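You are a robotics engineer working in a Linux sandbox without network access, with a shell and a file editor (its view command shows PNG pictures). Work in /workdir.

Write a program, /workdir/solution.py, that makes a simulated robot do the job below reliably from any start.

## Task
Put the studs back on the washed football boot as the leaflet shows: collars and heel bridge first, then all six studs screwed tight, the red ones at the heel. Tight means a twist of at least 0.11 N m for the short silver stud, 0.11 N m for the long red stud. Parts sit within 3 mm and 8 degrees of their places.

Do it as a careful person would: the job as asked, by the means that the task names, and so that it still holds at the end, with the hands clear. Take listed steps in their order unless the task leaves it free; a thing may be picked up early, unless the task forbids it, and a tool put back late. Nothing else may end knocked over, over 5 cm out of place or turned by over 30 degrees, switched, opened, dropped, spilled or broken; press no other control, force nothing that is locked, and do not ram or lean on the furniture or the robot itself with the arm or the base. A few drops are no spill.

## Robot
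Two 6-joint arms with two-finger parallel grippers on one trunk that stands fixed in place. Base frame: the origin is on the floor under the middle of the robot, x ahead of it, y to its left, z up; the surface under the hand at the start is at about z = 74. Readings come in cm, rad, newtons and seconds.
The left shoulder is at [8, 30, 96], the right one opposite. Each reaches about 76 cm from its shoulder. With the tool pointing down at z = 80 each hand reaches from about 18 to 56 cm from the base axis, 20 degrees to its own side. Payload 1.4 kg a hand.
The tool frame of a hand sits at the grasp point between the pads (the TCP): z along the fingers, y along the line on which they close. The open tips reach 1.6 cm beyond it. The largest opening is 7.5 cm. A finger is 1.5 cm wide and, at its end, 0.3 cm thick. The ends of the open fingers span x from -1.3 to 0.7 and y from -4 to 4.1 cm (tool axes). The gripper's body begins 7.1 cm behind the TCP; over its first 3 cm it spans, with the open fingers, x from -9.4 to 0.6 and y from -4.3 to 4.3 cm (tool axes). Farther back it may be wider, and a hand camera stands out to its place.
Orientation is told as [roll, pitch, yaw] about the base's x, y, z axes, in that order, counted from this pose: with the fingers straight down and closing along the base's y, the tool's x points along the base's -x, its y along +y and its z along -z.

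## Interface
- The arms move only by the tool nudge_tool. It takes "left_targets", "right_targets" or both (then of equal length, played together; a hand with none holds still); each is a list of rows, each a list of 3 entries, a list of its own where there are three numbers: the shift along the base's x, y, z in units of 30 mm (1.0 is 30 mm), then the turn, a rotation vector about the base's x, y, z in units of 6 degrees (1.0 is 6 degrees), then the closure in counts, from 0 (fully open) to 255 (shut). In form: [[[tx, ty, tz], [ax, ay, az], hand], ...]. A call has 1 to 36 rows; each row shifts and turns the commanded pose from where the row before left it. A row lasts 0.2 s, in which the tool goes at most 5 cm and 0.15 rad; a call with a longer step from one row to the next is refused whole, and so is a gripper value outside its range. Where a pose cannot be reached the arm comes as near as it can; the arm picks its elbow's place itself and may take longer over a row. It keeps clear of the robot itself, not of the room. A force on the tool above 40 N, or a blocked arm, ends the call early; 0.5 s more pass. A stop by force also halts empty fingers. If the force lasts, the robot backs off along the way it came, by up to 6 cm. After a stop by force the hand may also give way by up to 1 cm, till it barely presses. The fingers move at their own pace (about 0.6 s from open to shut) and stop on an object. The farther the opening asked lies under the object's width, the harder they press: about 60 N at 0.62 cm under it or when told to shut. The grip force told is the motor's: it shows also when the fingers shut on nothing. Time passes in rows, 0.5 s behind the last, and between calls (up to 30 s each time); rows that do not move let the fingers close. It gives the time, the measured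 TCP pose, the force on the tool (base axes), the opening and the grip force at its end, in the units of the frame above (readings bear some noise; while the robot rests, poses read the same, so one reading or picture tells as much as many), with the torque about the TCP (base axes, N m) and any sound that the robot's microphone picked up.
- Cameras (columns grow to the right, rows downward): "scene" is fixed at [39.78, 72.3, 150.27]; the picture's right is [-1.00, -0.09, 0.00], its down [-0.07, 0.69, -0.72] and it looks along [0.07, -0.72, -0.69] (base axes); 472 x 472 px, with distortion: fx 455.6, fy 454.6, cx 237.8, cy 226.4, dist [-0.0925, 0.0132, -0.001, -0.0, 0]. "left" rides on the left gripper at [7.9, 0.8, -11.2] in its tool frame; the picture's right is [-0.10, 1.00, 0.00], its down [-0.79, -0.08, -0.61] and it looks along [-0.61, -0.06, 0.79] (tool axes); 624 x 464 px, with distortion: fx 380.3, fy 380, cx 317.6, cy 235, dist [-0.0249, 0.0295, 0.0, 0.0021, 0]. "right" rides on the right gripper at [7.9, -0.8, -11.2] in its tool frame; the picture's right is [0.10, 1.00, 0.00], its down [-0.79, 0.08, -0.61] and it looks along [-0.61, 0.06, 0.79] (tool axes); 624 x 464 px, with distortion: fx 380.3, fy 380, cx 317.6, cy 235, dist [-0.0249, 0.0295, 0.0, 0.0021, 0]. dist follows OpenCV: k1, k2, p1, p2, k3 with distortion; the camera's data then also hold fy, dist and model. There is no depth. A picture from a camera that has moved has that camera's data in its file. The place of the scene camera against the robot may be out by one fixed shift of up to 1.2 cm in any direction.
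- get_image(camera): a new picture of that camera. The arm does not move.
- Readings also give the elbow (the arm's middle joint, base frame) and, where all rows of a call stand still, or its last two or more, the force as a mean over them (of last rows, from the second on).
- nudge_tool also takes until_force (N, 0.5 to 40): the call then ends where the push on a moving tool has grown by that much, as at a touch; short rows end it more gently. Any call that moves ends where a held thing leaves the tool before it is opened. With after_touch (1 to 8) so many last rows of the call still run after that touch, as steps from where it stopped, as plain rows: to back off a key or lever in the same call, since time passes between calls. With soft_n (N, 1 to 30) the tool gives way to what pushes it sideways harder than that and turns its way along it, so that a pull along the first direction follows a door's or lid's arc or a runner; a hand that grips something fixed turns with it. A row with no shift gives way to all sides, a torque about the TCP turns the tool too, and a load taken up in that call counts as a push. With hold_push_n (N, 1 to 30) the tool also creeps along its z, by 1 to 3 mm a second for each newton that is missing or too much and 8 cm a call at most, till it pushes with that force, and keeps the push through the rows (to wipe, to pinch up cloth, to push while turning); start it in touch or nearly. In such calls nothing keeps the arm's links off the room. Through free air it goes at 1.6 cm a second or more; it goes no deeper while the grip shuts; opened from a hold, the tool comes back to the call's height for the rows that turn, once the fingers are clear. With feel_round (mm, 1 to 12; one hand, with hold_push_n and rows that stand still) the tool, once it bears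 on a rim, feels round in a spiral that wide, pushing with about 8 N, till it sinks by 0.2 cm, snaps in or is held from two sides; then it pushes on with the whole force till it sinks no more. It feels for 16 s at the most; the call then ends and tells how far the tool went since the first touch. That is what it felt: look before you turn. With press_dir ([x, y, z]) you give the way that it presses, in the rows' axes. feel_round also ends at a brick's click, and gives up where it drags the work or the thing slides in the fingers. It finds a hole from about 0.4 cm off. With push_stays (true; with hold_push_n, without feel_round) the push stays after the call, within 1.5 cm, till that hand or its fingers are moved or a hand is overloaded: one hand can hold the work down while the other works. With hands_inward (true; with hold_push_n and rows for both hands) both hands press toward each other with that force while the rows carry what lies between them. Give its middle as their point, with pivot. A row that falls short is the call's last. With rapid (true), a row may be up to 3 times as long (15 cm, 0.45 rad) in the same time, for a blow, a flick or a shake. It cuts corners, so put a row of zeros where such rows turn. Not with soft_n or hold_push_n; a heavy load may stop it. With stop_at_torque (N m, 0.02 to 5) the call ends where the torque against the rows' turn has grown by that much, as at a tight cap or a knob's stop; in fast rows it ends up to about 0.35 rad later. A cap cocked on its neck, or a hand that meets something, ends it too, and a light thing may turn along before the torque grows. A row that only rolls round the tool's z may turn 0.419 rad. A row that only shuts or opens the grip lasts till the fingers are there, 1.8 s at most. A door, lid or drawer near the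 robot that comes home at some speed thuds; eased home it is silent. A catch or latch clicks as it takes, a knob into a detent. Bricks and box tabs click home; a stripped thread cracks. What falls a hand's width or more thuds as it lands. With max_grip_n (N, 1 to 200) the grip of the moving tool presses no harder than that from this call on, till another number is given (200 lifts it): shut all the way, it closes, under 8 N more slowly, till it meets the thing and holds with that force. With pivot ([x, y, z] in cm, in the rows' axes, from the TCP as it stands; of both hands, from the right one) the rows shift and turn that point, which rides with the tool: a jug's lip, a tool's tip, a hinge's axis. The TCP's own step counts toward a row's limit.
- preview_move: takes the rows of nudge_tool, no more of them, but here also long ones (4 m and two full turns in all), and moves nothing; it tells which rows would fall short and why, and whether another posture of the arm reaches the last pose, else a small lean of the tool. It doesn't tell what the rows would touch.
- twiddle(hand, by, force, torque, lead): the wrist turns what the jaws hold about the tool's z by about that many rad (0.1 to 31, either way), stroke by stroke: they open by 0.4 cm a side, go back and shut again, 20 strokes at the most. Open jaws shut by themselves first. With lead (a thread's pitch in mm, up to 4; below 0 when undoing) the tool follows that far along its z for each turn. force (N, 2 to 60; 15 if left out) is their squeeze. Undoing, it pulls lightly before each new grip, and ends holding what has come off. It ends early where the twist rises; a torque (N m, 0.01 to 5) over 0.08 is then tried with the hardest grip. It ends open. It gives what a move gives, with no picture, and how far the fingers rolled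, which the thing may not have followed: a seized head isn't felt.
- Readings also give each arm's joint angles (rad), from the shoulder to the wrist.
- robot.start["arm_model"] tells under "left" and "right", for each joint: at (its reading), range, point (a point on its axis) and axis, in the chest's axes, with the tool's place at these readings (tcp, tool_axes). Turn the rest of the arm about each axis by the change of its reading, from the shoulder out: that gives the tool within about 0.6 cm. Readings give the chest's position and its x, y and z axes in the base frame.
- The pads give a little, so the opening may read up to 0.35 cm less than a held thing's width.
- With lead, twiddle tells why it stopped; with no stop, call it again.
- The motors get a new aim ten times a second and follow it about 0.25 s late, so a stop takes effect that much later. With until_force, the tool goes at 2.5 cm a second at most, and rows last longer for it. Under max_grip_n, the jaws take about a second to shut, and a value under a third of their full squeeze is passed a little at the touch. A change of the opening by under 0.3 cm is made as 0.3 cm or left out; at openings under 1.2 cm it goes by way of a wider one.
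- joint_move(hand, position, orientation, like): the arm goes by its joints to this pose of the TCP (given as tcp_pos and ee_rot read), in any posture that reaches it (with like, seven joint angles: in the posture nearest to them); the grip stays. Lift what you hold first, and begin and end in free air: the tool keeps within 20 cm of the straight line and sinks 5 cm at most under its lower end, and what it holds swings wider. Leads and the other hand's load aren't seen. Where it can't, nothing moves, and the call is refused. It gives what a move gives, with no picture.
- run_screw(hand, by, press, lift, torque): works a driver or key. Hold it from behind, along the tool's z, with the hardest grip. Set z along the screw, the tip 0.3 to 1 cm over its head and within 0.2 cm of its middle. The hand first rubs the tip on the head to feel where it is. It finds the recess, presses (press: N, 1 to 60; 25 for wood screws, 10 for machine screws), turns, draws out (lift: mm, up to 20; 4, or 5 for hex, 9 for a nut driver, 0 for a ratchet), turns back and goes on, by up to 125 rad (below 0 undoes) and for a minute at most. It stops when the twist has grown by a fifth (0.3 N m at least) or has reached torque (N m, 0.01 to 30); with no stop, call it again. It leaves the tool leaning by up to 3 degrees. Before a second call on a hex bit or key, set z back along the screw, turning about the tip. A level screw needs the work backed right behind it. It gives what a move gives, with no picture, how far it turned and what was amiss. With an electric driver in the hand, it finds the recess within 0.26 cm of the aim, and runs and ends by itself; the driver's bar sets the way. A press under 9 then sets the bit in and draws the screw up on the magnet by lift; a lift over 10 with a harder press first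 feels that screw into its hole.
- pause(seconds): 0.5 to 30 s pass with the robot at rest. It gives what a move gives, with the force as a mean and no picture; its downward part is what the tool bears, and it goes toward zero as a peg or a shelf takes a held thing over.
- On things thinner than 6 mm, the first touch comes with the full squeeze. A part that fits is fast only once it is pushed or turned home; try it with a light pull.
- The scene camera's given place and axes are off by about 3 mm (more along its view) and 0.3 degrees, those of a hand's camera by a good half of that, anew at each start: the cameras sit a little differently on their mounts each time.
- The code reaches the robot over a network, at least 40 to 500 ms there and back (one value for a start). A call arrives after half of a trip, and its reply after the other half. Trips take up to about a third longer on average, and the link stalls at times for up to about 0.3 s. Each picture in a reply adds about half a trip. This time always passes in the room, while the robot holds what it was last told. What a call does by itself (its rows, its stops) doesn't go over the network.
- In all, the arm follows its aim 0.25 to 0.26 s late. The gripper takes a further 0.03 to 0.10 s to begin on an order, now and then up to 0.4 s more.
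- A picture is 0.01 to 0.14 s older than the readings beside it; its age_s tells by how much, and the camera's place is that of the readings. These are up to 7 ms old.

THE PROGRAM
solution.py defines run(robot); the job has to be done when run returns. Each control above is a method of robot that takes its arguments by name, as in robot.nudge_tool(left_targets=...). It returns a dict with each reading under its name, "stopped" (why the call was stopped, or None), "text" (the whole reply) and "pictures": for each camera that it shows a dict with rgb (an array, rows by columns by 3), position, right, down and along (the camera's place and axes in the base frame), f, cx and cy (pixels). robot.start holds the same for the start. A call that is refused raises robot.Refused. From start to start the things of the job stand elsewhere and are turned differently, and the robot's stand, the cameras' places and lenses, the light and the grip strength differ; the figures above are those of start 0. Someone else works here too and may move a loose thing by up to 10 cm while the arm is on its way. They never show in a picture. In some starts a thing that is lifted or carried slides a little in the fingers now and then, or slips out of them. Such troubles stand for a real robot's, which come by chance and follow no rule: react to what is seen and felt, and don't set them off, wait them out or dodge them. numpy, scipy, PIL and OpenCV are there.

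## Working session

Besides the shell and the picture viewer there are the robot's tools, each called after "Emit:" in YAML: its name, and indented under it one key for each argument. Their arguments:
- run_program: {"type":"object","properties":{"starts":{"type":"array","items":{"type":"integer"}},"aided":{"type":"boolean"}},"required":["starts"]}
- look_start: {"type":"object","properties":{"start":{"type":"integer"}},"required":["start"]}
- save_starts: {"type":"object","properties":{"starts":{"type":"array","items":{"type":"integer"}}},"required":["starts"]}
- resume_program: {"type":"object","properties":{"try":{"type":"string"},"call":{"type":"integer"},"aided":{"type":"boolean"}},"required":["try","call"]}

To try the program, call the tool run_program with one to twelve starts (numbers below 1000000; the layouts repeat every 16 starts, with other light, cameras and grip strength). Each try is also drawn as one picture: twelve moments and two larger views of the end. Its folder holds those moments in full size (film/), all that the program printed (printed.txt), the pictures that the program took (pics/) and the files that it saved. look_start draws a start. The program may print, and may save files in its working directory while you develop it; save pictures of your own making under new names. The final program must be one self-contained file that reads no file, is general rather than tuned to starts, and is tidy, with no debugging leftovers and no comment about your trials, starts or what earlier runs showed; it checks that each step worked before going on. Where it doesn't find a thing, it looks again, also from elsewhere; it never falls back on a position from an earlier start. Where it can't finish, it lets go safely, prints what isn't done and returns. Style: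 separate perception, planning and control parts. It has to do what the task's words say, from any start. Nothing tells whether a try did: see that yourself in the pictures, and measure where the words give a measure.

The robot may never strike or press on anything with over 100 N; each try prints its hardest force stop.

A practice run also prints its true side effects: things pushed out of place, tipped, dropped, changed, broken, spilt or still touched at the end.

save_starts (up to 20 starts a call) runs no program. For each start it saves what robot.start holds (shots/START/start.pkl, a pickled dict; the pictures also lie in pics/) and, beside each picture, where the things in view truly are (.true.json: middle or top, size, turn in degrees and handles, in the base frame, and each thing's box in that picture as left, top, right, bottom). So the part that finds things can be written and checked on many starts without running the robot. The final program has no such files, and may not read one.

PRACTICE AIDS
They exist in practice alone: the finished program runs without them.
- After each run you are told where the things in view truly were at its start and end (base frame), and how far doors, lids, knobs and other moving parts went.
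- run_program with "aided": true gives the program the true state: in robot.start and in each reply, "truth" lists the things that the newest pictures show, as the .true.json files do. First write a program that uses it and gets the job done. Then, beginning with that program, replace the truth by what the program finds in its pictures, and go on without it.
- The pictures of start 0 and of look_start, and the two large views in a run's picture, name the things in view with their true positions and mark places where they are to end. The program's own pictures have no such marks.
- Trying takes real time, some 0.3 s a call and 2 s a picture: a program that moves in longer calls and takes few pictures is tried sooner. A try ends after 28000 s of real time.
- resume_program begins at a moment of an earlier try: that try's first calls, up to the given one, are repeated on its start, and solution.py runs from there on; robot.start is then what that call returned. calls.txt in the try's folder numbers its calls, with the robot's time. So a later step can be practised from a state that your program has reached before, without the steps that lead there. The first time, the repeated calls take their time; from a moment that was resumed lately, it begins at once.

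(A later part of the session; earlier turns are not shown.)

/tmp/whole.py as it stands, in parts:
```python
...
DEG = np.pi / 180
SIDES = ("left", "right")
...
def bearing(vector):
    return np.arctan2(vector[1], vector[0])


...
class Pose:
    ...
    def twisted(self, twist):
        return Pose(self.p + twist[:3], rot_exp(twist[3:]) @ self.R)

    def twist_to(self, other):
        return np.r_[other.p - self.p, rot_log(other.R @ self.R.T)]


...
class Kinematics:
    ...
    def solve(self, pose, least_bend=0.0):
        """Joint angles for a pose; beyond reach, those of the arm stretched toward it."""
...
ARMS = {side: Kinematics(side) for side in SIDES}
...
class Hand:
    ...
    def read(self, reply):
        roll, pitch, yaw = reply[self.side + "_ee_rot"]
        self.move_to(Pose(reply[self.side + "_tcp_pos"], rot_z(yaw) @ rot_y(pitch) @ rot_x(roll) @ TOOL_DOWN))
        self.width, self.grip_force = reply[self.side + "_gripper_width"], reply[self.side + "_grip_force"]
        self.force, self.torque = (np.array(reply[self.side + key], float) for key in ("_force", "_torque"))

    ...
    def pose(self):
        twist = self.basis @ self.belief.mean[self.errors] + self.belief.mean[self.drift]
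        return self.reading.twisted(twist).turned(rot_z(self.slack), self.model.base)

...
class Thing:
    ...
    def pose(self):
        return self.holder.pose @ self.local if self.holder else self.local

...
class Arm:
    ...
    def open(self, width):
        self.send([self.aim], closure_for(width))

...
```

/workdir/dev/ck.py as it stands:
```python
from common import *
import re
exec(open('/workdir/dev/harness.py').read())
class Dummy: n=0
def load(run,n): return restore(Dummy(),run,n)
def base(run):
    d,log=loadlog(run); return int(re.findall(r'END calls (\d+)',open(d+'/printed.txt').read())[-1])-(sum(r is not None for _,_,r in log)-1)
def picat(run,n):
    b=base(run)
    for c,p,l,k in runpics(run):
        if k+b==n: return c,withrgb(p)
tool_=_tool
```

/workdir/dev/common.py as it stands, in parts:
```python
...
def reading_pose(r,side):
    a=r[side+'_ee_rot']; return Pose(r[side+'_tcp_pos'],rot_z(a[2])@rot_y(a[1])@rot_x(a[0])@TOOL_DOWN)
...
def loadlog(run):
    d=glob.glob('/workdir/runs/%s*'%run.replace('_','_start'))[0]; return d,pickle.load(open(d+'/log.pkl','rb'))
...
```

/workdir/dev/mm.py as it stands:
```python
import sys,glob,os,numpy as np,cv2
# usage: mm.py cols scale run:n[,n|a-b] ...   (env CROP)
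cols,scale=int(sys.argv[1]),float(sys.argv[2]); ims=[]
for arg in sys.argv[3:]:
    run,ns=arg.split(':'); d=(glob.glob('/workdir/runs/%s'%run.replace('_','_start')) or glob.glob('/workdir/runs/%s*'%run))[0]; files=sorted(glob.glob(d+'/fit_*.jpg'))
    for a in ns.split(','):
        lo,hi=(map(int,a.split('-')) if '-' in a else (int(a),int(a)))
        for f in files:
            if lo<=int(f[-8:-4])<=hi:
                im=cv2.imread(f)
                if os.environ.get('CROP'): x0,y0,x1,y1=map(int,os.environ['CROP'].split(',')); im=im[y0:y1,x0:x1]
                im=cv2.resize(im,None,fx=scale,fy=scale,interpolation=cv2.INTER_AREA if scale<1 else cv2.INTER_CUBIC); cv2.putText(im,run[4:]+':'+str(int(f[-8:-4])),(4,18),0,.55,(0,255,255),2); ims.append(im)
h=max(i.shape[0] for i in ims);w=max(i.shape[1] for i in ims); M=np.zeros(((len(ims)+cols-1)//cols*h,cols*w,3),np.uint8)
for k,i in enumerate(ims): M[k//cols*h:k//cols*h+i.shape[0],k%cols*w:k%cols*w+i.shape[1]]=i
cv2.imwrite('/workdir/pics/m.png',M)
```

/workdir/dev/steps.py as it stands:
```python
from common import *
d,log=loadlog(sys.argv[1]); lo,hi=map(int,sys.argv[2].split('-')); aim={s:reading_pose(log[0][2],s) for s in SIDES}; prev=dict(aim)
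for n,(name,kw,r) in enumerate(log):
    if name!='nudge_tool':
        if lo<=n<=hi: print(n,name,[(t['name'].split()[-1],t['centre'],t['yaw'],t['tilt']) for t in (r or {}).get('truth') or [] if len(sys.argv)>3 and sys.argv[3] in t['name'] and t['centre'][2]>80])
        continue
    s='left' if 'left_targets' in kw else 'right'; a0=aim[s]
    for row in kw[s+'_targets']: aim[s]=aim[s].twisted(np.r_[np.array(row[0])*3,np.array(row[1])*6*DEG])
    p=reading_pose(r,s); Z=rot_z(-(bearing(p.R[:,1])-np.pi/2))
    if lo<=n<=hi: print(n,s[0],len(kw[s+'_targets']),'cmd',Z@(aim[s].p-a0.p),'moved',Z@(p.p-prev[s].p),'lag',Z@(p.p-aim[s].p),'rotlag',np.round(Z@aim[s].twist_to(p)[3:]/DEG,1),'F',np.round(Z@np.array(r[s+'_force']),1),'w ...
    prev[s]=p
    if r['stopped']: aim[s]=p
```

Emit:
run_program:
  starts: [97,101,102,99,96,103,100,105]
  aided: true

```text
start 97: the program ran to its end; ended at 1321 s after 766 calls; force stops 4, the hardest at 40 N; side effects: none; picture: runs/030_start97/film.png
truly, at the start (base frame, cm): yellow stud collar middle [34.6, 35.1, 74.5], turned 16.0 degrees; yellow stud collar middle [38.7, 49.1, 74.5], turned -49.0 degrees; yellow stud collar middle [53.6, 34.7, 74.5], turned -128.0 degrees; yellow stud collar middle [54.5, 27.7, 74.5], turned -51.0 degrees; white heel bridge middle [77.0, 37.6, 74.5], turned -70.0 degrees; short silver stud middle [50.0, -5.5, 74.7], turned 152.0 degrees; short silver stud middle [40.9, -18.1, 76.0], turned -62.0 degrees; short silver stud middle [44.4, -12.7, 76.0], turned -45.0 degrees; short silver stud middle [45.3, -17.2, 76.0], turned -28.0 degrees; long red stud middle [48.8, -11.9, 76.3], turned -11.0 degrees; long red stud middle [49.7, -16.4, 76.3], turned 6.0 degrees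; stud block middle [44.8, -15.0, 75.0], turned -79.0 degrees
truly, at the end (base frame, cm): yellow stud collar middle [48.0, 3.0, 89.8], turned -31.0 degrees; yellow stud collar middle [46.7, 9.0, 89.8], turned -112.0 degrees; yellow stud collar middle [52.4, 3.0, 89.8], turned -95.0 degrees; yellow stud collar middle [52.9, 9.0, 89.8], turned 16.0 degrees; white heel bridge middle [50.0, 21.8, 89.8], turned -91.0 degrees; short silver stud middle [50.0, -5.5, 74.7], turned 152.0 degrees; short silver stud middle [52.9, 9.0, 90.3], turned -83.0 degrees; short silver stud middle [52.4, 3.0, 90.3], turned -88.0 degrees; short silver stud middle [48.0, 3.0, 90.3], turned -62.0 degrees; long red stud middle [48.4, -11.7, 76.3], turned -12.0 degrees; long red stud middle [49.2, -16.2, 76.3], turned 5.0 degrees
Trouble: the left arm stopped: stopped in row 2 (left hand): the force on the tool passed its limit at 40 N (the readings are from after the stop); the commanded pose is now the measured one.
Trouble: the left arm stopped: stopped in row 2 (left hand): the force on the tool passed its limit at 40 N (the readings are from after the stop); the commanded pose is now the measured one.
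Trouble: the left arm stopped: stopped in row 6 (left hand): the force on the tool passed its limit at 40 N (the readings are from after the stop); the commanded pose is now the measured one.
Trouble: the left arm stopped: stopped in row 6 (left hand): the force on the tool passed its limit at 40 N (the readings are from after the stop); the commanded pose is now the measured one.
Trouble: something is in the way of the right hand.
Trouble: something is in the way of the right hand.
Trouble: something is in the way of the right hand.
Trouble: the silver stud is not where it was.
Not done: 1 x silver stud, 2 x red stud
END calls 766 time 1321.1 cpu 108

start 101: the program ran to its end; ended at 1860 s after 1078 calls; force stops 0; side effects: none; picture: runs/030_start101/film.png
truly, at the start (base frame, cm): yellow stud collar middle [28.2, 4.3, 74.5], turned 68.0 degrees; yellow stud collar middle [33.8, 23.0, 74.5], turned -116.0 degrees; yellow stud collar middle [61.6, 7.5, 74.5], turned 49.0 degrees; yellow stud collar middle [44.3, 23.0, 74.5], turned -73.0 degrees; white heel bridge middle [61.6, 15.1, 74.5], turned 30.0 degrees; short silver stud middle [38.9, -21.3, 76.0], turned -92.0 degrees; short silver stud middle [51.6, -31.6, 74.7], turned 78.0 degrees; short silver stud middle [43.4, -21.5, 76.0], turned -58.0 degrees; short silver stud middle [43.2, -26.1, 76.0], turned -41.0 degrees; long red stud middle [47.9, -21.7, 76.3], turned -24.0 degrees; long red stud middle [47.7, -26.3, 76.3], turned -7.0 degrees; stud block middle [43.3, -23.8, 75.0], turned -92.0 degrees
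truly, at the end (base frame, cm): yellow stud collar middle [52.9, -6.0, 89.8], turned -14.0 degrees; yellow stud collar middle [52.5, -12.0, 89.8], turned -179.0 degrees; yellow stud collar middle [46.7, -6.1, 89.8], turned 41.0 degrees; yellow stud collar middle [48.0, -12.0, 89.8], turned -131.0 degrees; white heel bridge middle [50.0, 6.8, 89.8], turned 89.0 degrees; short silver stud middle [52.8, -6.0, 90.3], turned -124.0 degrees; short silver stud middle [46.6, -6.0, 90.3], turned 62.0 degrees; short silver stud middle [48.0, -12.0, 90.3], turned -61.0 degrees; short silver stud middle [52.4, -12.0, 90.3], turned -71.0 degrees; long red stud middle [48.0, 6.8, 90.6], turned -64.0 degrees; long red stud middle [52.0, 6.8, 90.6], turned 8.0 degrees; stud block middle [42.9, -23.9, 75.0], turned -92.0 degrees
END calls 1078 time 1860.3 cpu 40

start 102: the program ran to its end; ended at 2092 s after 1100 calls; force stops 0; side effects: none; picture: runs/030_start102/film.png
truly, at the start (base frame, cm): yellow stud collar middle [19.6, 41.0, 74.5], turned 69.0 degrees; yellow stud collar middle [42.5, 50.3, 74.5], turned -122.0 degrees; yellow stud collar middle [33.2, 63.3, 74.5], turned -70.0 degrees; white heel bridge middle [29.9, 46.2, 74.5], turned -156.0 degrees; short silver stud middle [55.7, 16.3, 76.0], turned -69.0 degrees; short silver stud middle [57.3, 12.0, 76.0], turned -52.0 degrees; short silver stud middle [59.9, 17.9, 76.0], turned -35.0 degrees; short silver stud middle [61.5, 13.6, 76.0], turned -18.0 degrees; long red stud middle [64.1, 19.5, 76.3], turned -1.0 degrees; long red stud middle [65.7, 15.2, 76.3], turned 16.0 degrees; stud block middle [60.7, 15.7, 75.0], turned -69.0 degrees; leaflet middle [56.7, 59.0, 87.3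], turned -42.0 degrees; black drip cup middle [61.2, -63.6, 75.0], turned -140.0 degrees
truly, at the end (base frame, cm): yellow stud collar middle [44.2, 28.8, 89.8], turned -55.0 degrees; yellow stud collar middle [48.6, 33.1, 89.8], turned -37.0 degrees; yellow stud collar middle [49.5, 25.5, 89.8], turned -170.0 degrees; yellow stud collar middle [52.6, 28.5, 89.8], turned -138.0 degrees; white heel bridge middle [37.6, 40.1, 89.8], turned -45.0 degrees; short silver stud middle [49.5, 25.5, 90.3], turned -93.0 degrees; short silver stud middle [52.6, 28.6, 90.3], turned -66.0 degrees; short silver stud middle [44.3, 28.7, 90.3], turned -59.0 degrees; short silver stud middle [48.7, 33.1, 90.3], turned -23.0 degrees; long red stud middle [36.2, 38.7, 90.6], turned -15.0 degrees; long red stud middle [39.0, 41.6, 90.6], turned -2.0 degrees; leaflet middle [56.7, 59.0, 87.3], turned -42.0 degrees
END calls 1100 time 2092.3 cpu 63

start 99: the program ran to its end; ended at 1923 s after 1044 calls; force stops 0; side effects: none; picture: runs/030_start99/film.png
truly, at the start (base frame, cm): yellow stud collar middle [34.0, -16.4, 74.5], turned -95.0 degrees; yellow stud collar middle [45.8, -10.2, 74.5], turned 93.0 degrees; yellow stud collar middle [62.0, -13.3, 74.5], turned 42.0 degrees; yellow stud collar middle [58.6, 2.3, 74.5], turned -158.0 degrees; white heel bridge middle [51.0, -4.9, 74.5], turned -99.0 degrees; short silver stud middle [48.8, -43.9, 76.0], turned -106.0 degrees; short silver stud middle [47.5, -48.4, 76.0], turned -89.0 degrees; short silver stud middle [53.1, -45.2, 76.0], turned -72.0 degrees; short silver stud middle [51.8, -49.6, 76.0], turned -55.0 degrees; long red stud middle [57.4, -46.5, 76.3], turned -38.0 degrees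; long red stud middle [56.1, -50.9, 76.3], turned -21.0 degrees; stud block middle [52.5, -47.4, 75.0], turned -106.0 degrees
truly, at the end (base frame, cm): yellow stud collar middle [46.6, -30.9, 89.8], turned -139.0 degrees; yellow stud collar middle [52.4, -37.0, 89.8], turned 64.0 degrees; yellow stud collar middle [52.8, -31.0, 89.8], turned 34.0 degrees; yellow stud collar middle [48.0, -37.0, 89.8], turned 154.0 degrees; white heel bridge middle [50.0, -18.2, 89.8], turned -92.0 degrees; short silver stud middle [48.0, -37.0, 90.3], turned 162.0 degrees; short silver stud middle [52.4, -37.0, 90.3], turned -101.0 degrees; short silver stud middle [46.7, -31.0, 90.3], turned -150.0 degrees; short silver stud middle [52.8, -31.0, 90.3], turned -58.0 degrees; long red stud middle [48.0, -18.2, 90.6], turned -45.0 degrees; long red stud middle [52.0, -18.2, 90.6], turned -33.0 degrees; stud block middle [52.1, -47.3, 75.0], turned -107.0 degrees
END calls 1044 time 1923.3 cpu 41

start 96: the program ran to its end; ended at 2140 s after 1081 calls; force stops 0; side effects: none; picture: runs/030_start96/film.png
truly, at the start (base frame, cm): yellow stud collar middle [52.4, 26.4, 74.5], turned 75.0 degrees; yellow stud collar middle [57.7, 38.1, 74.5], turned 165.0 degrees; yellow stud collar middle [44.5, 16.1, 74.5], turned 145.0 degrees; yellow stud collar middle [62.6, 16.6, 74.5], turned -84.0 degrees; white heel bridge middle [73.0, 19.2, 74.5], turned 116.0 degrees; short silver stud middle [42.3, -24.1, 76.0], turned -95.0 degrees; short silver stud middle [41.8, -28.7, 76.0], turned -78.0 degrees; short silver stud middle [46.7, -24.5, 76.0], turned -61.0 degrees; short silver stud middle [46.3, -29.1, 76.0], turned -44.0 degrees; long red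 stud middle [51.2, -25.0, 76.3], turned -27.0 degrees; long red stud middle [50.8, -29.5, 76.3], turned -10.0 degrees; stud block middle [46.5, -26.8, 75.0], turned -95.0 degrees
truly, at the end (base frame, cm): yellow stud collar middle [51.7, -6.0, 89.8], turned 15.0 degrees; yellow stud collar middle [57.8, -6.0, 89.8], turned 118.0 degrees; yellow stud collar middle [57.4, -12.0, 89.8], turned 127.0 degrees; yellow stud collar middle [53.0, -12.0, 89.8], turned -109.0 degrees; white heel bridge middle [55.0, 6.8, 89.8], turned 90.0 degrees; short silver stud middle [51.6, -6.0, 90.3], turned -118.0 degrees; short silver stud middle [53.0, -12.0, 90.3], turned -70.0 degrees; short silver stud middle [57.4, -12.0, 90.3], turned -65.0 degrees; short silver stud middle [57.8, -6.0, 90.3], turned -64.0 degrees; long red stud middle [53.0, 6.8, 90.6], turned -21.0 degrees; long red stud middle [57.0, 6.8, 90.6], turned 14.0 degrees; stud block middle [46.0, -27.0, 75.0], turned -95.0 degrees
END calls 1081 time 2139.6 cpu 61

start 103: the program ran to its end; ended at 1858 s after 1080 calls; force stops 0; side effects: none; picture: runs/030_start103/film.png
truly, at the start (base frame, cm): yellow stud collar middle [35.1, 13.7, 74.5], turned 6.0 degrees; yellow stud collar middle [43.5, 17.8, 74.5], turned -135.0 degrees; yellow stud collar middle [51.5, 9.0, 74.5], turned -157.0 degrees; yellow stud collar middle [37.5, 19.4, 74.5], turned -68.0 degrees; white heel bridge middle [62.3, 16.4, 74.5], turned -170.0 degrees; short silver stud middle [43.4, -38.6, 76.0], turned -59.0 degrees; short silver stud middle [45.7, -42.6, 76.0], turned -42.0 degrees; short silver stud middle [47.2, -36.4, 76.0], turned -25.0 degrees; short silver stud middle [49.6,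 -40.3, 76.0], turned -8.0 degrees; long red stud middle [51.1, -34.1, 76.3], turned 9.0 degrees; long red stud middle [53.5, -38.0, 76.3], turned 26.0 degrees; stud block middle [48.4, -38.3, 75.0], turned -59.0 degrees
truly, at the end (base frame, cm): yellow stud collar middle [52.8, -11.0, 89.8], turned -33.0 degrees; yellow stud collar middle [52.4, -17.1, 89.8], turned -174.0 degrees; yellow stud collar middle [46.6, -11.0, 89.8], turned -136.0 degrees; yellow stud collar middle [48.1, -17.0, 89.8], turned -103.0 degrees; white heel bridge middle [50.0, 1.8, 89.8], turned -91.0 degrees; short silver stud middle [48.0, -17.0, 90.3], turned -70.0 degrees; short silver stud middle [52.4, -17.0, 90.3], turned -15.0 degrees; short silver stud middle [52.8, -11.0, 90.3], turned 9.0 degrees; short silver stud middle [46.6, -11.0, 90.3], turned 0.0 degrees; long red stud middle [52.0, 1.8, 90.6], turned 7.0 degrees; long red stud middle [48.0, 1.8, 90.6], turned 39.0 degrees; stud block middle [47.7, -38.0, 75.0], turned -60.0 degrees
Trouble: the collar is not where it was.
END calls 1080 time 1858.3 cpu 45

start 100: the program ran to its end; ended at 2240 s after 1103 calls; force stops 1, the hardest at 40 N; side effects: none; picture: runs/030_start100/film.png
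truly, at the start (base frame, cm): yellow stud collar middle [47.4, 27.5, 74.5], turned -7.0 degrees; yellow stud collar middle [47.4, 41.1, 74.5], turned 165.0 degrees; yellow stud collar middle [58.6, 17.7, 74.5], turned 42.0 degrees; yellow stud collar middle [51.7, 31.7, 74.5], turned -17.0 degrees; white heel bridge middle [65.3, 30.9, 74.5], turned 5.0 degrees; short silver stud middle [35.9, -18.5, 76.0], turned -71.0 degrees; short silver stud middle [37.4, -22.9, 76.0], turned -54.0 degrees; short silver stud middle [40.2, -17.1, 76.0], turned -37.0 degrees; short silver stud middle [41.7, -21.4, 76.0], turned -20.0 degrees; long red stud middle [44.4, -15.6, 76.3], turned -3.0 degrees; long red stud middle [45.9, -19.9, 76.3], turned 14.0 degrees; stud block middle [40.9, -19.2, 75.0], turned -71.0 degrees; leaflet middle [77.8, -7.2, 87.3], turned -86.0 degrees
truly, at the end (base frame, cm): yellow stud collar middle [52.4, -7.0, 89.8], turned -66.0 degrees; yellow stud collar middle [48.0, -7.0, 89.8], turned 104.0 degrees; yellow stud collar middle [46.6, -1.0, 89.8], turned 31.0 degrees; yellow stud collar middle [52.8, -1.0, 89.8], turned -80.0 degrees; white heel bridge middle [50.0, 11.7, 89.8], turned -90.0 degrees; short silver stud middle [52.4, -7.0, 90.3], turned -91.0 degrees; short silver stud middle [48.0, -7.0, 90.3], turned -59.0 degrees; short silver stud middle [52.9, -1.0, 90.3], turned -55.0 degrees; short silver stud middle [46.6, -1.0, 90.3], turned -15.0 degrees; long red stud middle [52.0, 11.8, 90.6], turned -70.0 degrees; long red stud middle [48.0, 11.8, 90.6], turned 9.0 degrees; stud block middle [40.5, -19.1, 75.0], turned -69.0 degrees
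Trouble: the left arm stopped: stopped in row 1 (left hand): the force on the tool passed its limit at 40 N (the readings are from after the stop); the commanded pose is now the measured one.
END calls 1103 time 2239.6 cpu 61

start 105: the program ran to its end; ended at 2111 s after 1195 calls; force stops 0; side effects: none; picture: runs/030_start105/film.png
truly, at the start (base frame, cm): yellow stud collar middle [55.9, 29.4, 74.5], turned 89.0 degrees; yellow stud collar middle [50.0, 43.9, 74.5], turned 97.0 degrees; yellow stud collar middle [62.4, 25.1, 74.5], turned 43.0 degrees; yellow stud collar middle [52.0, 31.0, 74.5], turned -163.0 degrees; white heel bridge middle [67.0, 39.3, 74.5], turned 174.0 degrees; short silver stud middle [40.2, -14.7, 76.0], turned -79.0 degrees; short silver stud middle [41.1, -19.2, 76.0], turned -62.0 degrees; short silver stud middle [44.6, -13.8, 76.0], turned -45.0 degrees; short silver stud middle [45.5, -18.4, 76.0], turned -28.0 degrees; long red stud middle [49.0, -13.0, 76.3], turned -11.0 degrees; long red stud middle [49.9, -17.5, 76.3], turned 6.0 degrees; stud block middle [45.0, -16.1, 75.0], turned -79.0 degrees
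truly, at the end (base frame, cm): yellow stud collar middle [57.4, -1.9, 89.8], turned 20.0 degrees; yellow stud collar middle [57.9, 4.0, 89.8], turned 45.0 degrees; yellow stud collar middle [51.6, 4.0, 89.8], turned 10.0 degrees; yellow stud collar middle [53.0, -2.0, 89.8], turned 156.0 degrees; white heel bridge middle [54.9, 16.8, 89.8], turned 90.0 degrees; short silver stud middle [53.0, -2.0, 90.3], turned -101.0 degrees; short silver stud middle [51.6, 4.0, 90.3], turned -59.0 degrees; short silver stud middle [57.8, 4.0, 90.3], turned -69.0 degrees; short silver stud middle [57.4, -2.0, 90.3], turned -57.0 degrees; long red stud middle [57.0, 16.8, 90.6], turned 2.0 degrees; long red stud middle [53.0, 16.8, 90.6], turned 9.0 degrees; black drip cup middle [-1.7, -73.3, 75.0], turned 175.0 degrees
Trouble: the collar is not where it was.
END calls 1195 time 2111.3 cpu 61
```

```bash
cd /workdir/runs; cp -r ../src /tmp/src_030; grep -n "STOP\|MISHAP\|CHECKPOINT\|choose\|sweep" 030_start97/trace.txt | cut -c1-170 | sed -n '14,80p'; echo; grep -B6 -A3 "STOP" 030_start100/trace.txt | cut -c1-170
```

```text
129:147 choose 0.98 left collar [33.26 35.41 74.  ] grip [33.69 35.52 75.89] y-166 t33 to [46.75  3.14 89.44]
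147:176 CHECKPOINT Step(kind='collar', socket=array([ -3.3, -12.8,   0. ])) t=232
148:176 choose 0.99 left collar [37.4  49.59 74.  ] grip [37.75 49.87 75.89] y-141 t33 to [45.35  9.12 89.48]
152:179 choose 1.00 left collar [37.17 49.64 74.  ] grip [37.55 49.88 75.89] y-147 t33 to [45.35  9.12 89.48]
170:207 CHECKPOINT Step(kind='bridge', socket=array([0., 0., 0.])) t=265
171:207 choose 0.63 left bridge [75.54 37.37 74.  ] grip [78.31 38.09 75.71] y-176 t50 to [33.69  0.9  74.  ]
175:211 choose 0.64 left bridge [75.64 37.91 74.  ] grip [78.4  38.69 75.71] y-175 t50 to [33.72  0.9  74.  ]
189:238 choose 0.98 left bridge [34.22  0.28 74.  ] grip [34.54 -0.28 75.89] y-240 t33 to [48.67 21.93 89.49]
194:240 choose 0.98 left bridge [34.83 -0.22 74.  ] grip [35.16 -0.78 75.89] y-240 t33 to [48.71 21.9  89.44]
216:271 CHECKPOINT Step(kind='silver stud', socket=array([  2.5, -18.8,   0. ])) t=353
217:271 choose 1.00 left silver stud [ 43.39 -13.12  76.  ] grip [ 42.95 -13.2   77.89] y11 t33 to [51.26  3.12 90.87]
222:274 choose 1.00 left silver stud [ 43.35 -13.05  76.  ] grip [ 42.91 -13.14  77.89] y11 t33 to [51.3   3.11 90.81]
239:305  STOP stopped in row 2 (left hand): the force on the tool passed its limit a l p [52.32  2.87 90.76] lag [0. 0. 0.] F [ 3.5 -2.  -1.9] w 3.01
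240:305 MISHAP the left arm stopped: stopped in row 2 (left hand): the force on the tool passed its limit at 40 N (the readings are from after the stop); the commanded po
241:306  STOP stopped in row 6 (left hand): the force on the tool passed its limit a l p [52.57  2.73 92.32] lag [0. 0. 0.] F [ 7.7 -3.2  1.6] w 2.98
242:306 MISHAP the left arm stopped: stopped in row 6 (left hand): the force on the tool passed its limit at 40 N (the readings are from after the stop); the commanded po
243:307  STOP stopped in row 6 (left hand): the force on the tool passed its limit a l p [52.76  2.63 94.08] lag [0. 0. 0.] F [ 9.3 -3.5  3.2] w 2.98
244:307 MISHAP the left arm stopped: stopped in row 6 (left hand): the force on the tool passed its limit at 40 N (the readings are from after the stop); the commanded po
249:311 CHECKPOINT Step(kind='silver stud', socket=array([  2.5, -18.8,   0. ])) t=410
250:311 sweep left 0.93 [ 40.    29.31 -90.69]
251:311 sweep right 0.91 [ 52.    96.14 -23.86]
261:419  STOP stopped in row 3 (left hand): the held thing left the tool; the comman l p [51.68  2.42 92.3 ] lag [0. 0. 0.] F [ 4.9 -3.   1.1] w 0.03
262:420 MISHAP the left hand is empty |388 z-0.1 1.30 1.27 |392 z+0.0 1.30 1.30 1.30 1.30 1.30 1.27 1.27 |405 z-0.0 1.30 1.30 1.30 1.30 1.30 1.30 1.30 |415 z+0.1 1.30 1.4
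264:432 CHECKPOINT Step(kind='silver stud', socket=array([  2.9, -12.8,   0. ])) t=661
265:432 choose 0.99 left silver stud [ 39.75 -18.41  76.  ] grip [ 39.31 -18.49  77.89] y11 t33 to [51.68  9.11 90.8 ]
270:435 choose 0.99 left silver stud [ 39.74 -18.38  76.  ] grip [ 39.3  -18.47  77.89] y12 t33 to [51.7   9.1  90.77]
288:467 sweep left 0.94 [ 33.    35.45 -84.55]
289:467 sweep right 0.81 [ 58.    93.05 -11.95]
298:572 CHECKPOINT Step(kind='silver stud', socket=array([ -1.9, -18.8,   0. ])) t=921
299:572 choose 0.99 right silver stud [ 44.11 -17.41  76.  ] grip [ 43.68 -17.49  77.89] y12 t33 to [46.93  3.11 90.74]
305:575 choose 0.99 right silver stud [ 44.13 -17.22  76.  ] grip [ 43.69 -17.31  77.89] y11 t33 to [46.98  3.24 90.72]
323:609 sweep left 0.94 [ 33.    26.98 -93.02]
324:609 sweep right 0.93 [ 40.  99. -21.]
333:714 CHECKPOINT Step(kind='silver stud', socket=array([ -3.3, -12.8,   0. ])) t=1190
334:714 choose 0.68 right silver stud [48.91 -5.55 74.67] grip [48.89 -5.7  75.83] y82 t40 to [34.05  0.62 74.67]
337:717 choose 0.23 right silver stud [48.93 -5.5  74.67] grip [48.77 -5.74 75.78] y57 t45 to [33.97 12.63 74.67]
340:724 MISHAP something is in the way of the right hand  
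345:728 CHECKPOINT Step(kind='silver stud', socket=array([ -3.3, -12.8,   0. ])) t=1226
346:728 choose 0.68 right silver stud [49.02 -5.19 74.67] grip [49.   -5.34 75.83] y80 t40 to [33.98  0.65 74.67]
349:730 choose 0.70 right silver stud [48.87 -5.7  74.67] grip [48.82 -5.85 75.83] y70 t40 to [27.78  0.68 74.67]
352:737 MISHAP something is in the way of the right hand  
357:740 CHECKPOINT Step(kind='silver stud', socket=array([ -3.3, -12.8,   0. ])) t=1257
358:740 choose 0.68 right silver stud [48.99 -5.25 74.67] grip [48.96 -5.4  75.83] y81 t40 to [33.94  0.65 74.67]
361:742 choose 0.29 right silver stud [48.89 -5.67 74.67] grip [48.8  -5.8  75.83] y58 t40 to [33.89 12.66 74.67]
365:754 MISHAP something is in the way of the right hand  
370:758 CHECKPOINT Step(kind='silver stud', socket=array([ -3.3, -12.8,   0. ])) t=1294
371:758 choose 0.68 right silver stud [48.96 -5.23 74.67] grip [48.94 -5.39 75.83] y80 t40 to [33.91  0.65 74.67]
374:760 choose 0.33 right silver stud [48.86 -5.74 74.67] grip [48.78 -5.87 75.83] y58 t40 to [33.86 12.66 74.67]
377:763 MISHAP the silver stud is not where it was  
382:766 CHECKPOINT end t=1321

22 choose 0.97 left collar [47.19 27.79 74.  ] grip [47.82 27.77 75.83] y-182 t40 to [52.58 -6.92 89.33]
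22  route l 1 [46.55 27.82 79.33] y-2 t40
24  fit co1.00
24  refit True collar [47.19 27.81 74.  ] h-182
27  fit co1.00
27  refit True collar [47.16 27.82 74.  ] h-182
28  STOP stopped in row 1 (left hand): the force on the tool passed its limit a l p [46.39 27.9  75.77] lag [0. 0. 0.] F [-1.3  0.1  0.5] w 3.79
28 MISHAP the left arm stopped: stopped in row 1 (left hand): the force on the tool passed its limit at 40 N (the readings are from after the stop); the commanded pose is
29  route l 1 [ 17.47  46.38 100.  ] y55 t4
31  fit br1.00 br1.00 br1.00 br1.00 br1.00 br1.00
--
682  fit br0.86 | co1.00 | co1.00 | co1.00 | co0.96
684  fit br0.86 | co1.00 | co0.96
686  fit br0.81 br0.93 | co0.96 | co1.00 | co1.00
716  fit br0.85 br0.94 | co0.96 | co0.95 | co0.97
741  fit br0.75 br0.93 | co0.96 | co1.00 | co0.93
776  fit br0.89 br0.90 | co0.96 | co1.00 | co0.90
785  STOP stopped in row 3 (right hand): the held thing left the tool; the comma r p [47.01 -0.79 93.16] lag [0. 0. 0.] F [1.  0.1 0. ] w 0.0
786 MISHAP the right hand is empty |754 z-0.1 1.27 1.29 |758 z-0.1 1.29 1.29 1.29 1.27 1.27 1.27 1.27 |767 z-0.2 1.27 1.29 1.27 1.27 1.27 1.29 1.36 |781 z+0.0 1.38 1.47 1
800 tight ([46.6, -1.0, 90.3], -15.0, 0) strokes 1 +0.1 :: |792 z+0.1 1.38 1.47 1.36 1.35 1.47 1.38 1.35 
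800 CHECKPOINT Step(kind='red stud', socket=array([2., 0., 0.])) t=1580
--
837  fit re0.77 | br0.92 br0.79 | co1.00 | co1.00 | co1.00
839  fit re0.74 | br0.86 br0.71
842  fit re0.71 | br0.96 br0.68
869  fit re0.46 | br0.88 br0.78
894  fit br0.86 br0.75
929  fit br0.65 br0.75
943  STOP stopped in row 3 (left hand): the held thing left the tool; the comman l p [52.48 11.25 93.06] lag [0. 0. 0.] F [-0.9  0.3 -0.5] w 0.0
944 MISHAP the left hand is empty 1.27 1.29 |920 z-0.1 1.27 1.29 1.29 1.29 1.27 1.27 1.29 |930 z-0.2 1.29 1.29 1.29 1.32 1.32 1.33 1.36 |939 z-0.1 1.36 1.47 1.33 1.32 
956 tight ([52.0, 11.8, 90.6], -71.0, 0) strokes 1 -0.1 :: |948 z-0.1 1.38 1.47 1.35 1.35 1.47 1.36 1.35 
956 CHECKPOINT Step(kind='red stud', socket=array([-2.,  0.,  0.])) t=1924
```

```bash
cd /workdir/dev; python steps.py 030_97 296-311 | cut -c1-190; python steps.py 030_100 24-29 | cut -c1-190; sed -n 230,238p ../runs/030_start97/trace.txt | cut -c1-160; python - <<'EOF'
import pickle
log=pickle.load(open('/workdir/runs/030_start97/log.pkl','rb'))
for n in (303,304,305,306,307,308): 
    l=log[n]; print(n,l[2].get('left_joint angles'),l[2].get('left_elbow'))
print(log[305][2]['text'][:900])
log=pickle.load(open('/workdir/runs/030_start100/log.pkl','rb'))
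for n in (26,28): 
    l=log[n]; print(n,l[2].get('left_joint angles'),l[2].get('left_elbow'))
EOF
python mm.py 3 0.8 030_97:296-300 030_100:27 030_97:717-723
```

```text
296 l 1 cmd [-0.   -0.   -0.25] moved [-0.    0.04  0.01] lag [ 0.03 -0.22  0.36] rotlag [-0.4 -0.  -0. ] F [ 9.3 -1.9  3.5] w 1.27 
297 l 1 cmd [-0.08  0.   -0.25] moved [-0.02 -0.02 -0.02] lag [ 0.09 -0.24  0.59] rotlag [-0.4 -0.4 -0. ] F [ 4.5 -1.4  4. ] w 1.27 
298 l 1 cmd [-0.08  0.   -0.25] moved [-0.02 -0.09 -0.06] lag [ 0.15 -0.33  0.78] rotlag [-0.3 -0.7 -0.1] F [-7.6 -0.3  1.4] w 1.27 
299 get_image []
300 l 1 cmd [ 0.11 -0.19  0.56] moved [-0.01 -0.03  0.04] lag [ 0.04 -0.17  0.26] rotlag [-0.3 -0.4 -0.1] F [-4.8  0.5 -0.2] w 1.27 
301 l 1 cmd [-0.   -0.   -0.25] moved [0.02 0.01 0.  ] lag [ 0.06 -0.16  0.51] rotlag [-0.3 -0.4 -0.1] F [1.  0.1 2.2] w 1.27 
302 l 12 cmd [-0.03  0.49  0.  ] moved [0.14 1.44 1.35] lag [0.34 0.91 1.86] rotlag [ 4.6 -0.9  0. ] F [ -3.9 -10.7  -1.6] w 1.3 
303 l 3 cmd [0.01 0.13 1.05] moved [0.16 0.41 0.57] lag [0.49 1.2  1.38] rotlag [ 4.9 -1.  -0.2] F [-3.5 -9.7 -2.1] w 1.3 
304 l 1 cmd [0. 0. 0.] moved [ 0.25  0.42 -1.11] lag [0.74 1.62 0.27] rotlag [ 4.5 -1.5 -0.2] F [ -8.1 -20.2  -7.4] w 2.98 
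305 l 8 cmd [-0.47 -1.06  2.41] moved [-0.34 -0.83 -3.03] lag [ 0.87  1.84 -5.17] rotlag [ 0.2  0.4 -0.2] F [ 2.   3.5 -1.9] w 3.01 stopped in row 2 (left hand): the force on the tool passed
306 l 6 cmd [-0.36 -0.8   2.61] moved [0.16 0.21 1.62] lag [ 0.52  1.01 -0.99] rotlag [ 1.9 -1.   0. ] F [3.2 7.7 1.6] w 2.98 stopped in row 6 (left hand): the force on the tool passed its l
307 l 6 cmd [-0.37 -0.82  2.57] moved [0.1  0.17 1.82] lag [ 0.47  0.99 -0.75] rotlag [ 2.1 -1.  -0. ] F [3.5 9.3 3.2] w 2.98 stopped in row 6 (left hand): the force on the tool passed its l
308 l 6 cmd [-0.39 -0.86  2.5 ] moved [-0.24 -0.17  1.73] lag [ 0.15  0.69 -0.77] rotlag [ 1.1 -0.5  0. ] F [ -9.8 -27.  -14.7] w 2.98 
309 l 36 cmd [-16.07  11.56   3.19] moved [-15.99  11.24   3.02] lag [ 0.59  0.17 -0.94] rotlag [ 0.7 -0.4 -0.5] F [ -6.4 -10.4  -4.8] w 2.98 
310 l 25 cmd [ 0.43 43.27 -0.5 ] moved [ 0.65 43.11 -0.47] lag [ 0.18 -0.77 -0.91] rotlag [ 0.5 -0.5 -1. ] F [2.  0.2 2.7] w 2.98 
311 get_image []
24 get_image []
25 l 2 cmd [-0.02  0.06 -1.65] moved [-0.04  0.1  -1.36] lag [ 0.09 -0.03  0.19] rotlag [0.2 0.2 0.1] F [-1.5 -0.9  1.5] w 3.79 
26 l 2 cmd [ 0.   -0.02 -1.59] moved [-0.04 -0.02 -1.55] lag [ 0.05 -0.03  0.23] rotlag [-0.  -0.  -0.1] F [-1.5 -0.8  2.6] w 3.79 
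27 get_image []
28 l 1 cmd [ 0.19 -0.01 -0.77] moved [ 0.05 -0.05 -0.79] lag [-0.08 -0.07  0.21] rotlag [-0.1  0.2 -0.2] F [-1.3 -0.   0.5] w 3.79 stopped in row 1 (left hand): the force on the tool passed 
29 l 1 cmd [-0. -0.  3.] moved [-0.03  0.12  2.72] lag [-0.03  0.12 -0.28] rotlag [-0.1  0.1  0.2] F [ 0.7 -0.5 -3.3] w 3.79 
283  route l 2 [50.96  3.32 96.26] y-30 t33
286  fit co1.00 | co1.00 | co1.00
286  agree 0.31
286  fit si0.87
288  fit co1.00 | co1.00 | co0.92
288  agree 0.80
298 lowered [ 0.04  0.04 -0.11] l p [51.03  3.33 92.4 ] lag [-0.04 -0.36  0.78] F [-6.7  3.5  1.4] w 1.27
299  fit co0.97 | co0.89 | co0.81
299  agree 0.79
303 [0.421, 1.021, 0.0, 0.457, 1.281, 0.988, -1.056] [28.39, 20.01, 109.79]
304 [0.419, 1.058, 0.0, 0.433, 1.274, 0.976, -1.058] [28.8, 19.79, 109.0]
305 [0.421, 1.096, 0.0, 0.464, 1.288, 0.979, -1.056] [29.31, 19.62, 108.11]
306 [0.421, 1.063, 0.0, 0.469, 1.276, 0.974, -1.054] [28.91, 19.82, 108.8]
307 [0.421, 1.026, 0.0, 0.476, 1.265, 0.974, -1.054] [28.42, 19.99, 109.69]
308 [0.417, 0.995, 0.0, 0.471, 1.283, 0.974, -1.056] [28.09, 20.2, 110.39]
time_s: 390.2
left_tcp_pos: [53.37, 2.13, 91.4]
left_ee_rot: [-0.013, -0.655, -1.562]
left_force: [3.5, -2.0, -1.9]
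left_torque: [0.01, -0.07, 0.0]
left_gripper_width: 3.01
left_grip_force: 0.0
left_joint angles: [0.421, 1.096, 0.0, 0.464, 1.288, 0.979, -1.056]
left_elbow: [29.31, 19.62, 108.11]
right_tcp_pos: [18.22, -47.31, 99.72]
right_ee_rot: [0.009, -0.117, -1.018]
right_force: [1.6, -0.4, -0.4]
right_torque: [0.04, 0.01, -0.01]
right_gripper_width: 7.5
right_grip_force: 0.2
right_joint angles: [-0.969, -0.166, 0.0, 1.895, 1.297, 1.567, 0.047]
right_elbow: [4.7, -28.0, 122.01]
left joints allow a turn about the tool's z of: [0.873, 0.0]
chest position: [-0.01, -0.0, 96.0]
chest axes: [[1.0, 0.0, 0.0], [0.0, 1.0, 0.0], [0.0, 0.0, 1.0]]
stops so far: 2, the hardest at 40 N
stopped in row 2 (left hand): the force on the tool passed its limit at 40 N (the readings are from after the sto
26 [0.073, 0.52, 0.0, 2.306, -0.405, 1.599, -0.026] [21.1, 28.89, 118.9]
28 [0.075, 0.55, 0.0, 2.306, -0.435, 1.599, -0.028] [21.81, 28.8, 118.49]
```

View /workdir/pics/m.png

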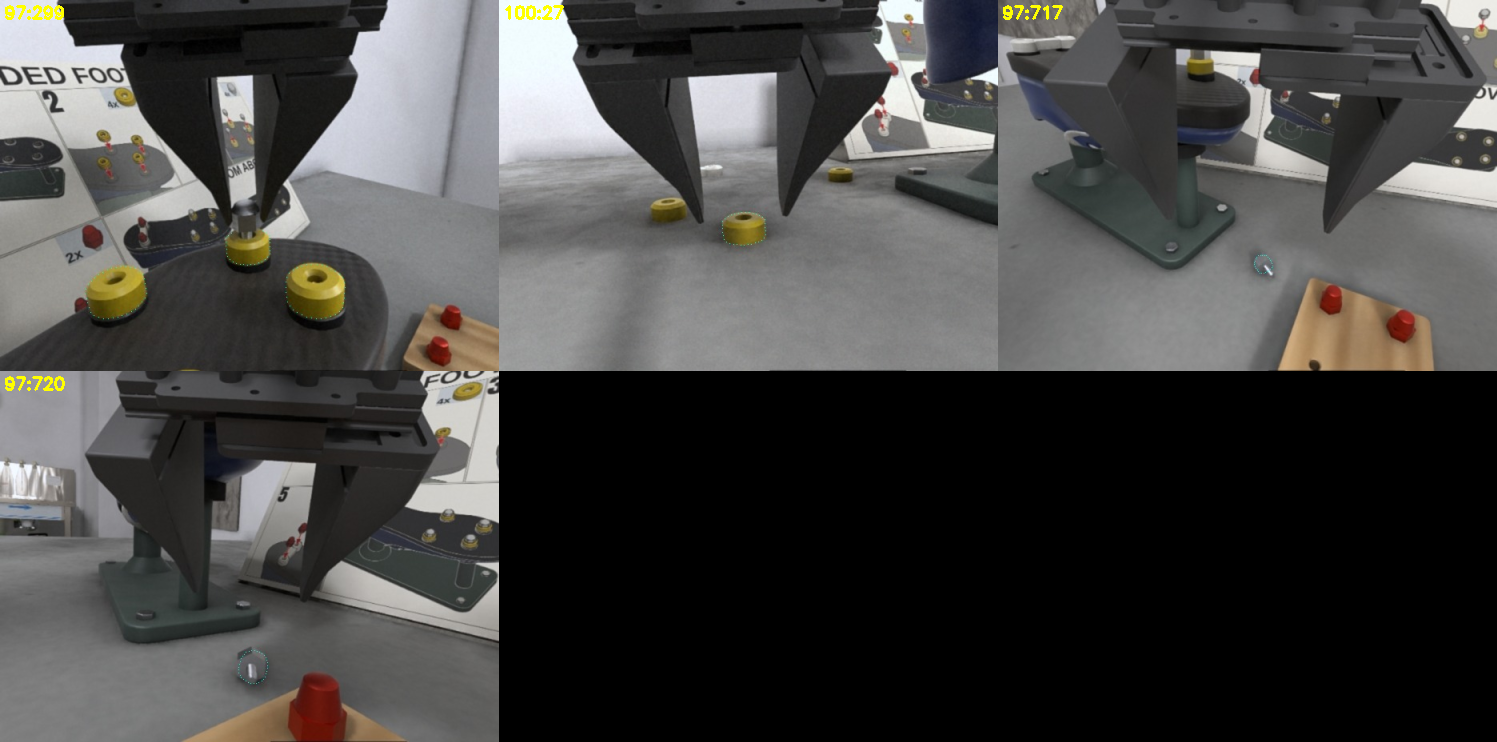

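```bash
cd /workdir/dev; cat > t44.py <<'EOF'
from common import *
d,log=loadlog(sys.argv[1]); lo,hi=map(int,sys.argv[2].split('-')); aim={s:reading_pose(log[0][2],s) for s in SIDES}
for n,(name,kw,r) in enumerate(log):
    if name!='nudge_tool': continue
    s='left' if 'left_targets' in kw else 'right'
    for row in kw[s+'_targets']: aim[s]=aim[s].twisted(np.r_[np.array(row[0])*3,np.array(row[1])*6*DEG])
    p=reading_pose(r,s)
    if lo<=n<=hi: print(n,s[0],'aim',ARMS[s].solve(aim[s]),'is',ARMS[s].solve(p),'T',r[s+'_torque'],[l for l in r['text'].split('\n') if 'reach' in l or 'short' in l or 'limit' in l][:1])
    if r['stopped'] or 'out of reach' in r['text']: aim[s]=p
EOF
python t44.py 030_97 297-308 | cut -c1-250; python steps.py 030_97 718-725 | cut -c1-170;  python steps.py 030_97 731-738 | cut -c1-170; python t44.py 030_97 719-724; python - <<'EOF'
from common import *
import glob
exec(open("/workdir/dev/ck.py").read())
job=load('030_97',271); print(job.room.leaflet.pose.p, np.degrees(bearing(job.room.leaflet.pose.R[:,0])), job.room.boot.pose.p)
for a in job.rig.arms: t=a.hand.reading.twist_to(a.hand.pose); print(t[:3],t[3:]/DEG, np.linalg.norm(job.rig.belief.mean[a.hand.errors]))
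EOF
```

```text
297 l aim [-0.53  0.61  1.32  0.55 -0.   -0.02] is [-0.54  0.61  1.3   0.56 -0.   -0.03] T [0.09, 0.15, 0.03] []
298 l aim [-0.53  0.61  1.33  0.54 -0.   -0.02] is [-0.54  0.6   1.32  0.55 -0.   -0.03] T [-0.02, -0.04, -0.01] []
300 l aim [-0.54  0.61  1.3   0.56  0.   -0.02] is [-0.54  0.61  1.31  0.56 -0.   -0.03] T [-0.05, -0.12, 0.01] []
301 l aim [-0.54  0.61  1.31  0.56  0.   -0.02] is [-0.54  0.61  1.3   0.56 -0.   -0.02] T [0.02, 0.03, 0.0] []
302 l aim [-0.42  1.01  0.57  1.27 -0.6   1.05] is [-0.42  0.96  0.6   1.21 -0.58  1.05] T [0.05, -0.24, 0.12] []
303 l aim [-0.42  1.08  0.39  1.38 -0.6   1.05] is [-0.42  1.03  0.44  1.29 -0.58  1.06] T [0.03, -0.08, 0.07] []
304 l aim [-0.42  1.08  0.39  1.38 -0.6   1.05] is [-0.42  1.05  0.44  1.27 -0.6   1.06] T [-0.28, -0.71, -0.02] []
305 l aim [-0.42  1.02  0.39  1.43 -0.6   1.05] is [-0.42  1.09  0.47  1.28 -0.59  1.06] T [0.01, -0.07, 0.0] ['stopped in row 2 (left hand): the force on the tool passed its limit at 40 N (the readings are from after the stop); the commanded pose is
306 l aim [-0.42  1.08  0.39  1.38 -0.59  1.06] is [-0.42  1.06  0.48  1.27 -0.6   1.05] T [0.08, -0.01, 0.03] ['stopped in row 6 (left hand): the force on the tool passed its limit at 40 N (the readings are from after the stop); the commanded pose i
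307 l aim [-0.42  1.05  0.39  1.37 -0.6   1.05] is [-0.42  1.02  0.49  1.26 -0.6   1.05] T [0.02, 0.03, 0.08] ['stopped in row 6 (left hand): the force on the tool passed its limit at 40 N (the readings are from after the stop); the commanded pose is
308 l aim [-0.42  1.02  0.39  1.36 -0.6   1.05] is [-0.42  0.99  0.48  1.28 -0.6   1.06] T [-0.22, -0.6, 0.07] []
718 r 6 cmd [ 2.62 -8.24 -4.57] moved [ 2.68 -8.3  -4.49] lag [ 0.15 -0.06  0.32] rotlag [ 0.3 -0.4 -0. ] F [ 3.6 -3.  -0.8] w 7.5 
719 r 2 cmd [ 2.58  4.28 -2.  ] moved [ 2.51  4.48 -1.99] lag [0.08 0.13 0.33] rotlag [ 0.4 -0.4  0.4] F [-5.   3.   1.3] w 5.52 
720 get_image []
721 r 2 cmd [-0.12 -0.52 -2.04] moved [-0.   -0.53 -1.77] lag [0.19 0.13 0.6 ] rotlag [ 0.7 -0.6  0.7] F [-4.8  2.2  3.5] w 3.1 
722 r 1 cmd [-0.11  0.01 -1.48] moved [ 0.47  0.1  -0.18] lag [0.78 0.22 1.9 ] rotlag [ 0.4 -3.   2.3] F [-7.8  0.3  8.9] w 3.13 
723 r 1 cmd [-0.64 -0.16 -1.26] moved [ 0.19  0.03 -0.11] lag [1.62 0.4  3.04] rotlag [ 0.6 -5.5  4. ] F [-10.8   3.9  11.1] w 3.13 
724 r 1 cmd [1.13 0.29 2.13] moved [-0.54  0.3   0.13] lag [-0.05  0.42  1.04] rotlag [ 2.2 -2.3  3.4] F [-11.3   1.    5.6] w 3.13 
725 r 1 cmd [-0. -0.  3.] moved [-0.45 -0.02  1.22] lag [-0.52  0.4  -0.74] rotlag [1.1 0.7 1. ] F [-0.4 -0.6 -3.3] w 3.1 
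731 r 7 cmd [ 0.13 -1.63 -2.67] moved [ 0.16 -1.72 -2.95] lag [ 0.12  0.02 -0.1 ] rotlag [0.6 0.1 0.2] F [ 2.9 -4.6 -0.8] w 7.5 
732 r 2 cmd [ 3.6  -3.47 -4.  ] moved [ 3.65 -3.33 -3.73] lag [0.16 0.17 0.17] rotlag [ 0.3 -0.4  0.2] F [ 2.  -2.6 -0.3] w 3.1 
733 get_image []
734 r 2 cmd [-0.06 -0.27 -1.83] moved [ 0.18 -0.25 -0.97] lag [0.39 0.21 1.03] rotlag [ 1.  -2.   2.2] F [-4.4  0.2  5.9] w 3.13 
735 r 1 cmd [-0.13  0.15 -0.73] moved [-0.02  0.21 -0.06] lag [0.48 0.29 1.7 ] rotlag [ 1.8 -3.3  3.5] F [-10.6  -0.2   8.8] w 3.13 
736 r 1 cmd [-0.2  -0.28 -0.46] moved [-0.08  0.08  0.01] lag [0.6  0.65 2.17] rotlag [ 2.6 -3.8  4.4] F [-6.4 -1.2  8. ] w 3.13 
737 r 1 cmd [0.4  0.47 1.52] moved [-0.42  0.01  0.23] lag [-0.25  0.21  0.88] rotlag [ 2.1 -1.5  2.3] F [-10.1   2.7   3.4] w 3.1 
738 r 1 cmd [-0. -0.  3.] moved [0.18 0.03 1.61] lag [-0.08  0.23 -0.51] rotlag [1.2 0.1 0.9] F [ 0.5  0.3 -3.6] w 3.1 
719 r aim [ 0.42  0.64  1.91 -0.17  0.39 -0.37] is [ 0.42  0.64  1.91 -0.16  0.41 -0.37] T [0.07, -0.01, -0.02] []
721 r aim [ 0.42  0.7   1.92 -0.24  0.36 -0.34] is [ 0.42  0.69  1.92 -0.23  0.38 -0.34] T [0.08, -0.1, 0.01] []
722 r aim [ 0.43  0.73  1.94 -0.29  0.34 -0.33] is [ 0.42  0.7   1.94 -0.3   0.39 -0.34] T [0.75, -0.46, 0.34] []
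723 r aim [ 0.42  0.76  1.94 -0.3   0.31 -0.32] is [ 0.42  0.71  1.94 -0.32  0.41 -0.33] T [1.0, -0.69, 0.38] []
724 r aim [ 0.44  0.72  1.9  -0.22  0.3  -0.3 ] is [ 0.42  0.69  1.91 -0.22  0.4  -0.33] T [1.29, -0.83, 0.51] []
[66.16 -5.05 74.  ] 20.565034669113302 [48.73 21.92 89.37]
[-1.08  0.86 -0.53] [ 2.49  3.2  -0.11] 3.0412559841206503
[-0.57  1.04  0.22] [2.08 1.67 3.37] 1.7396206633546711
```

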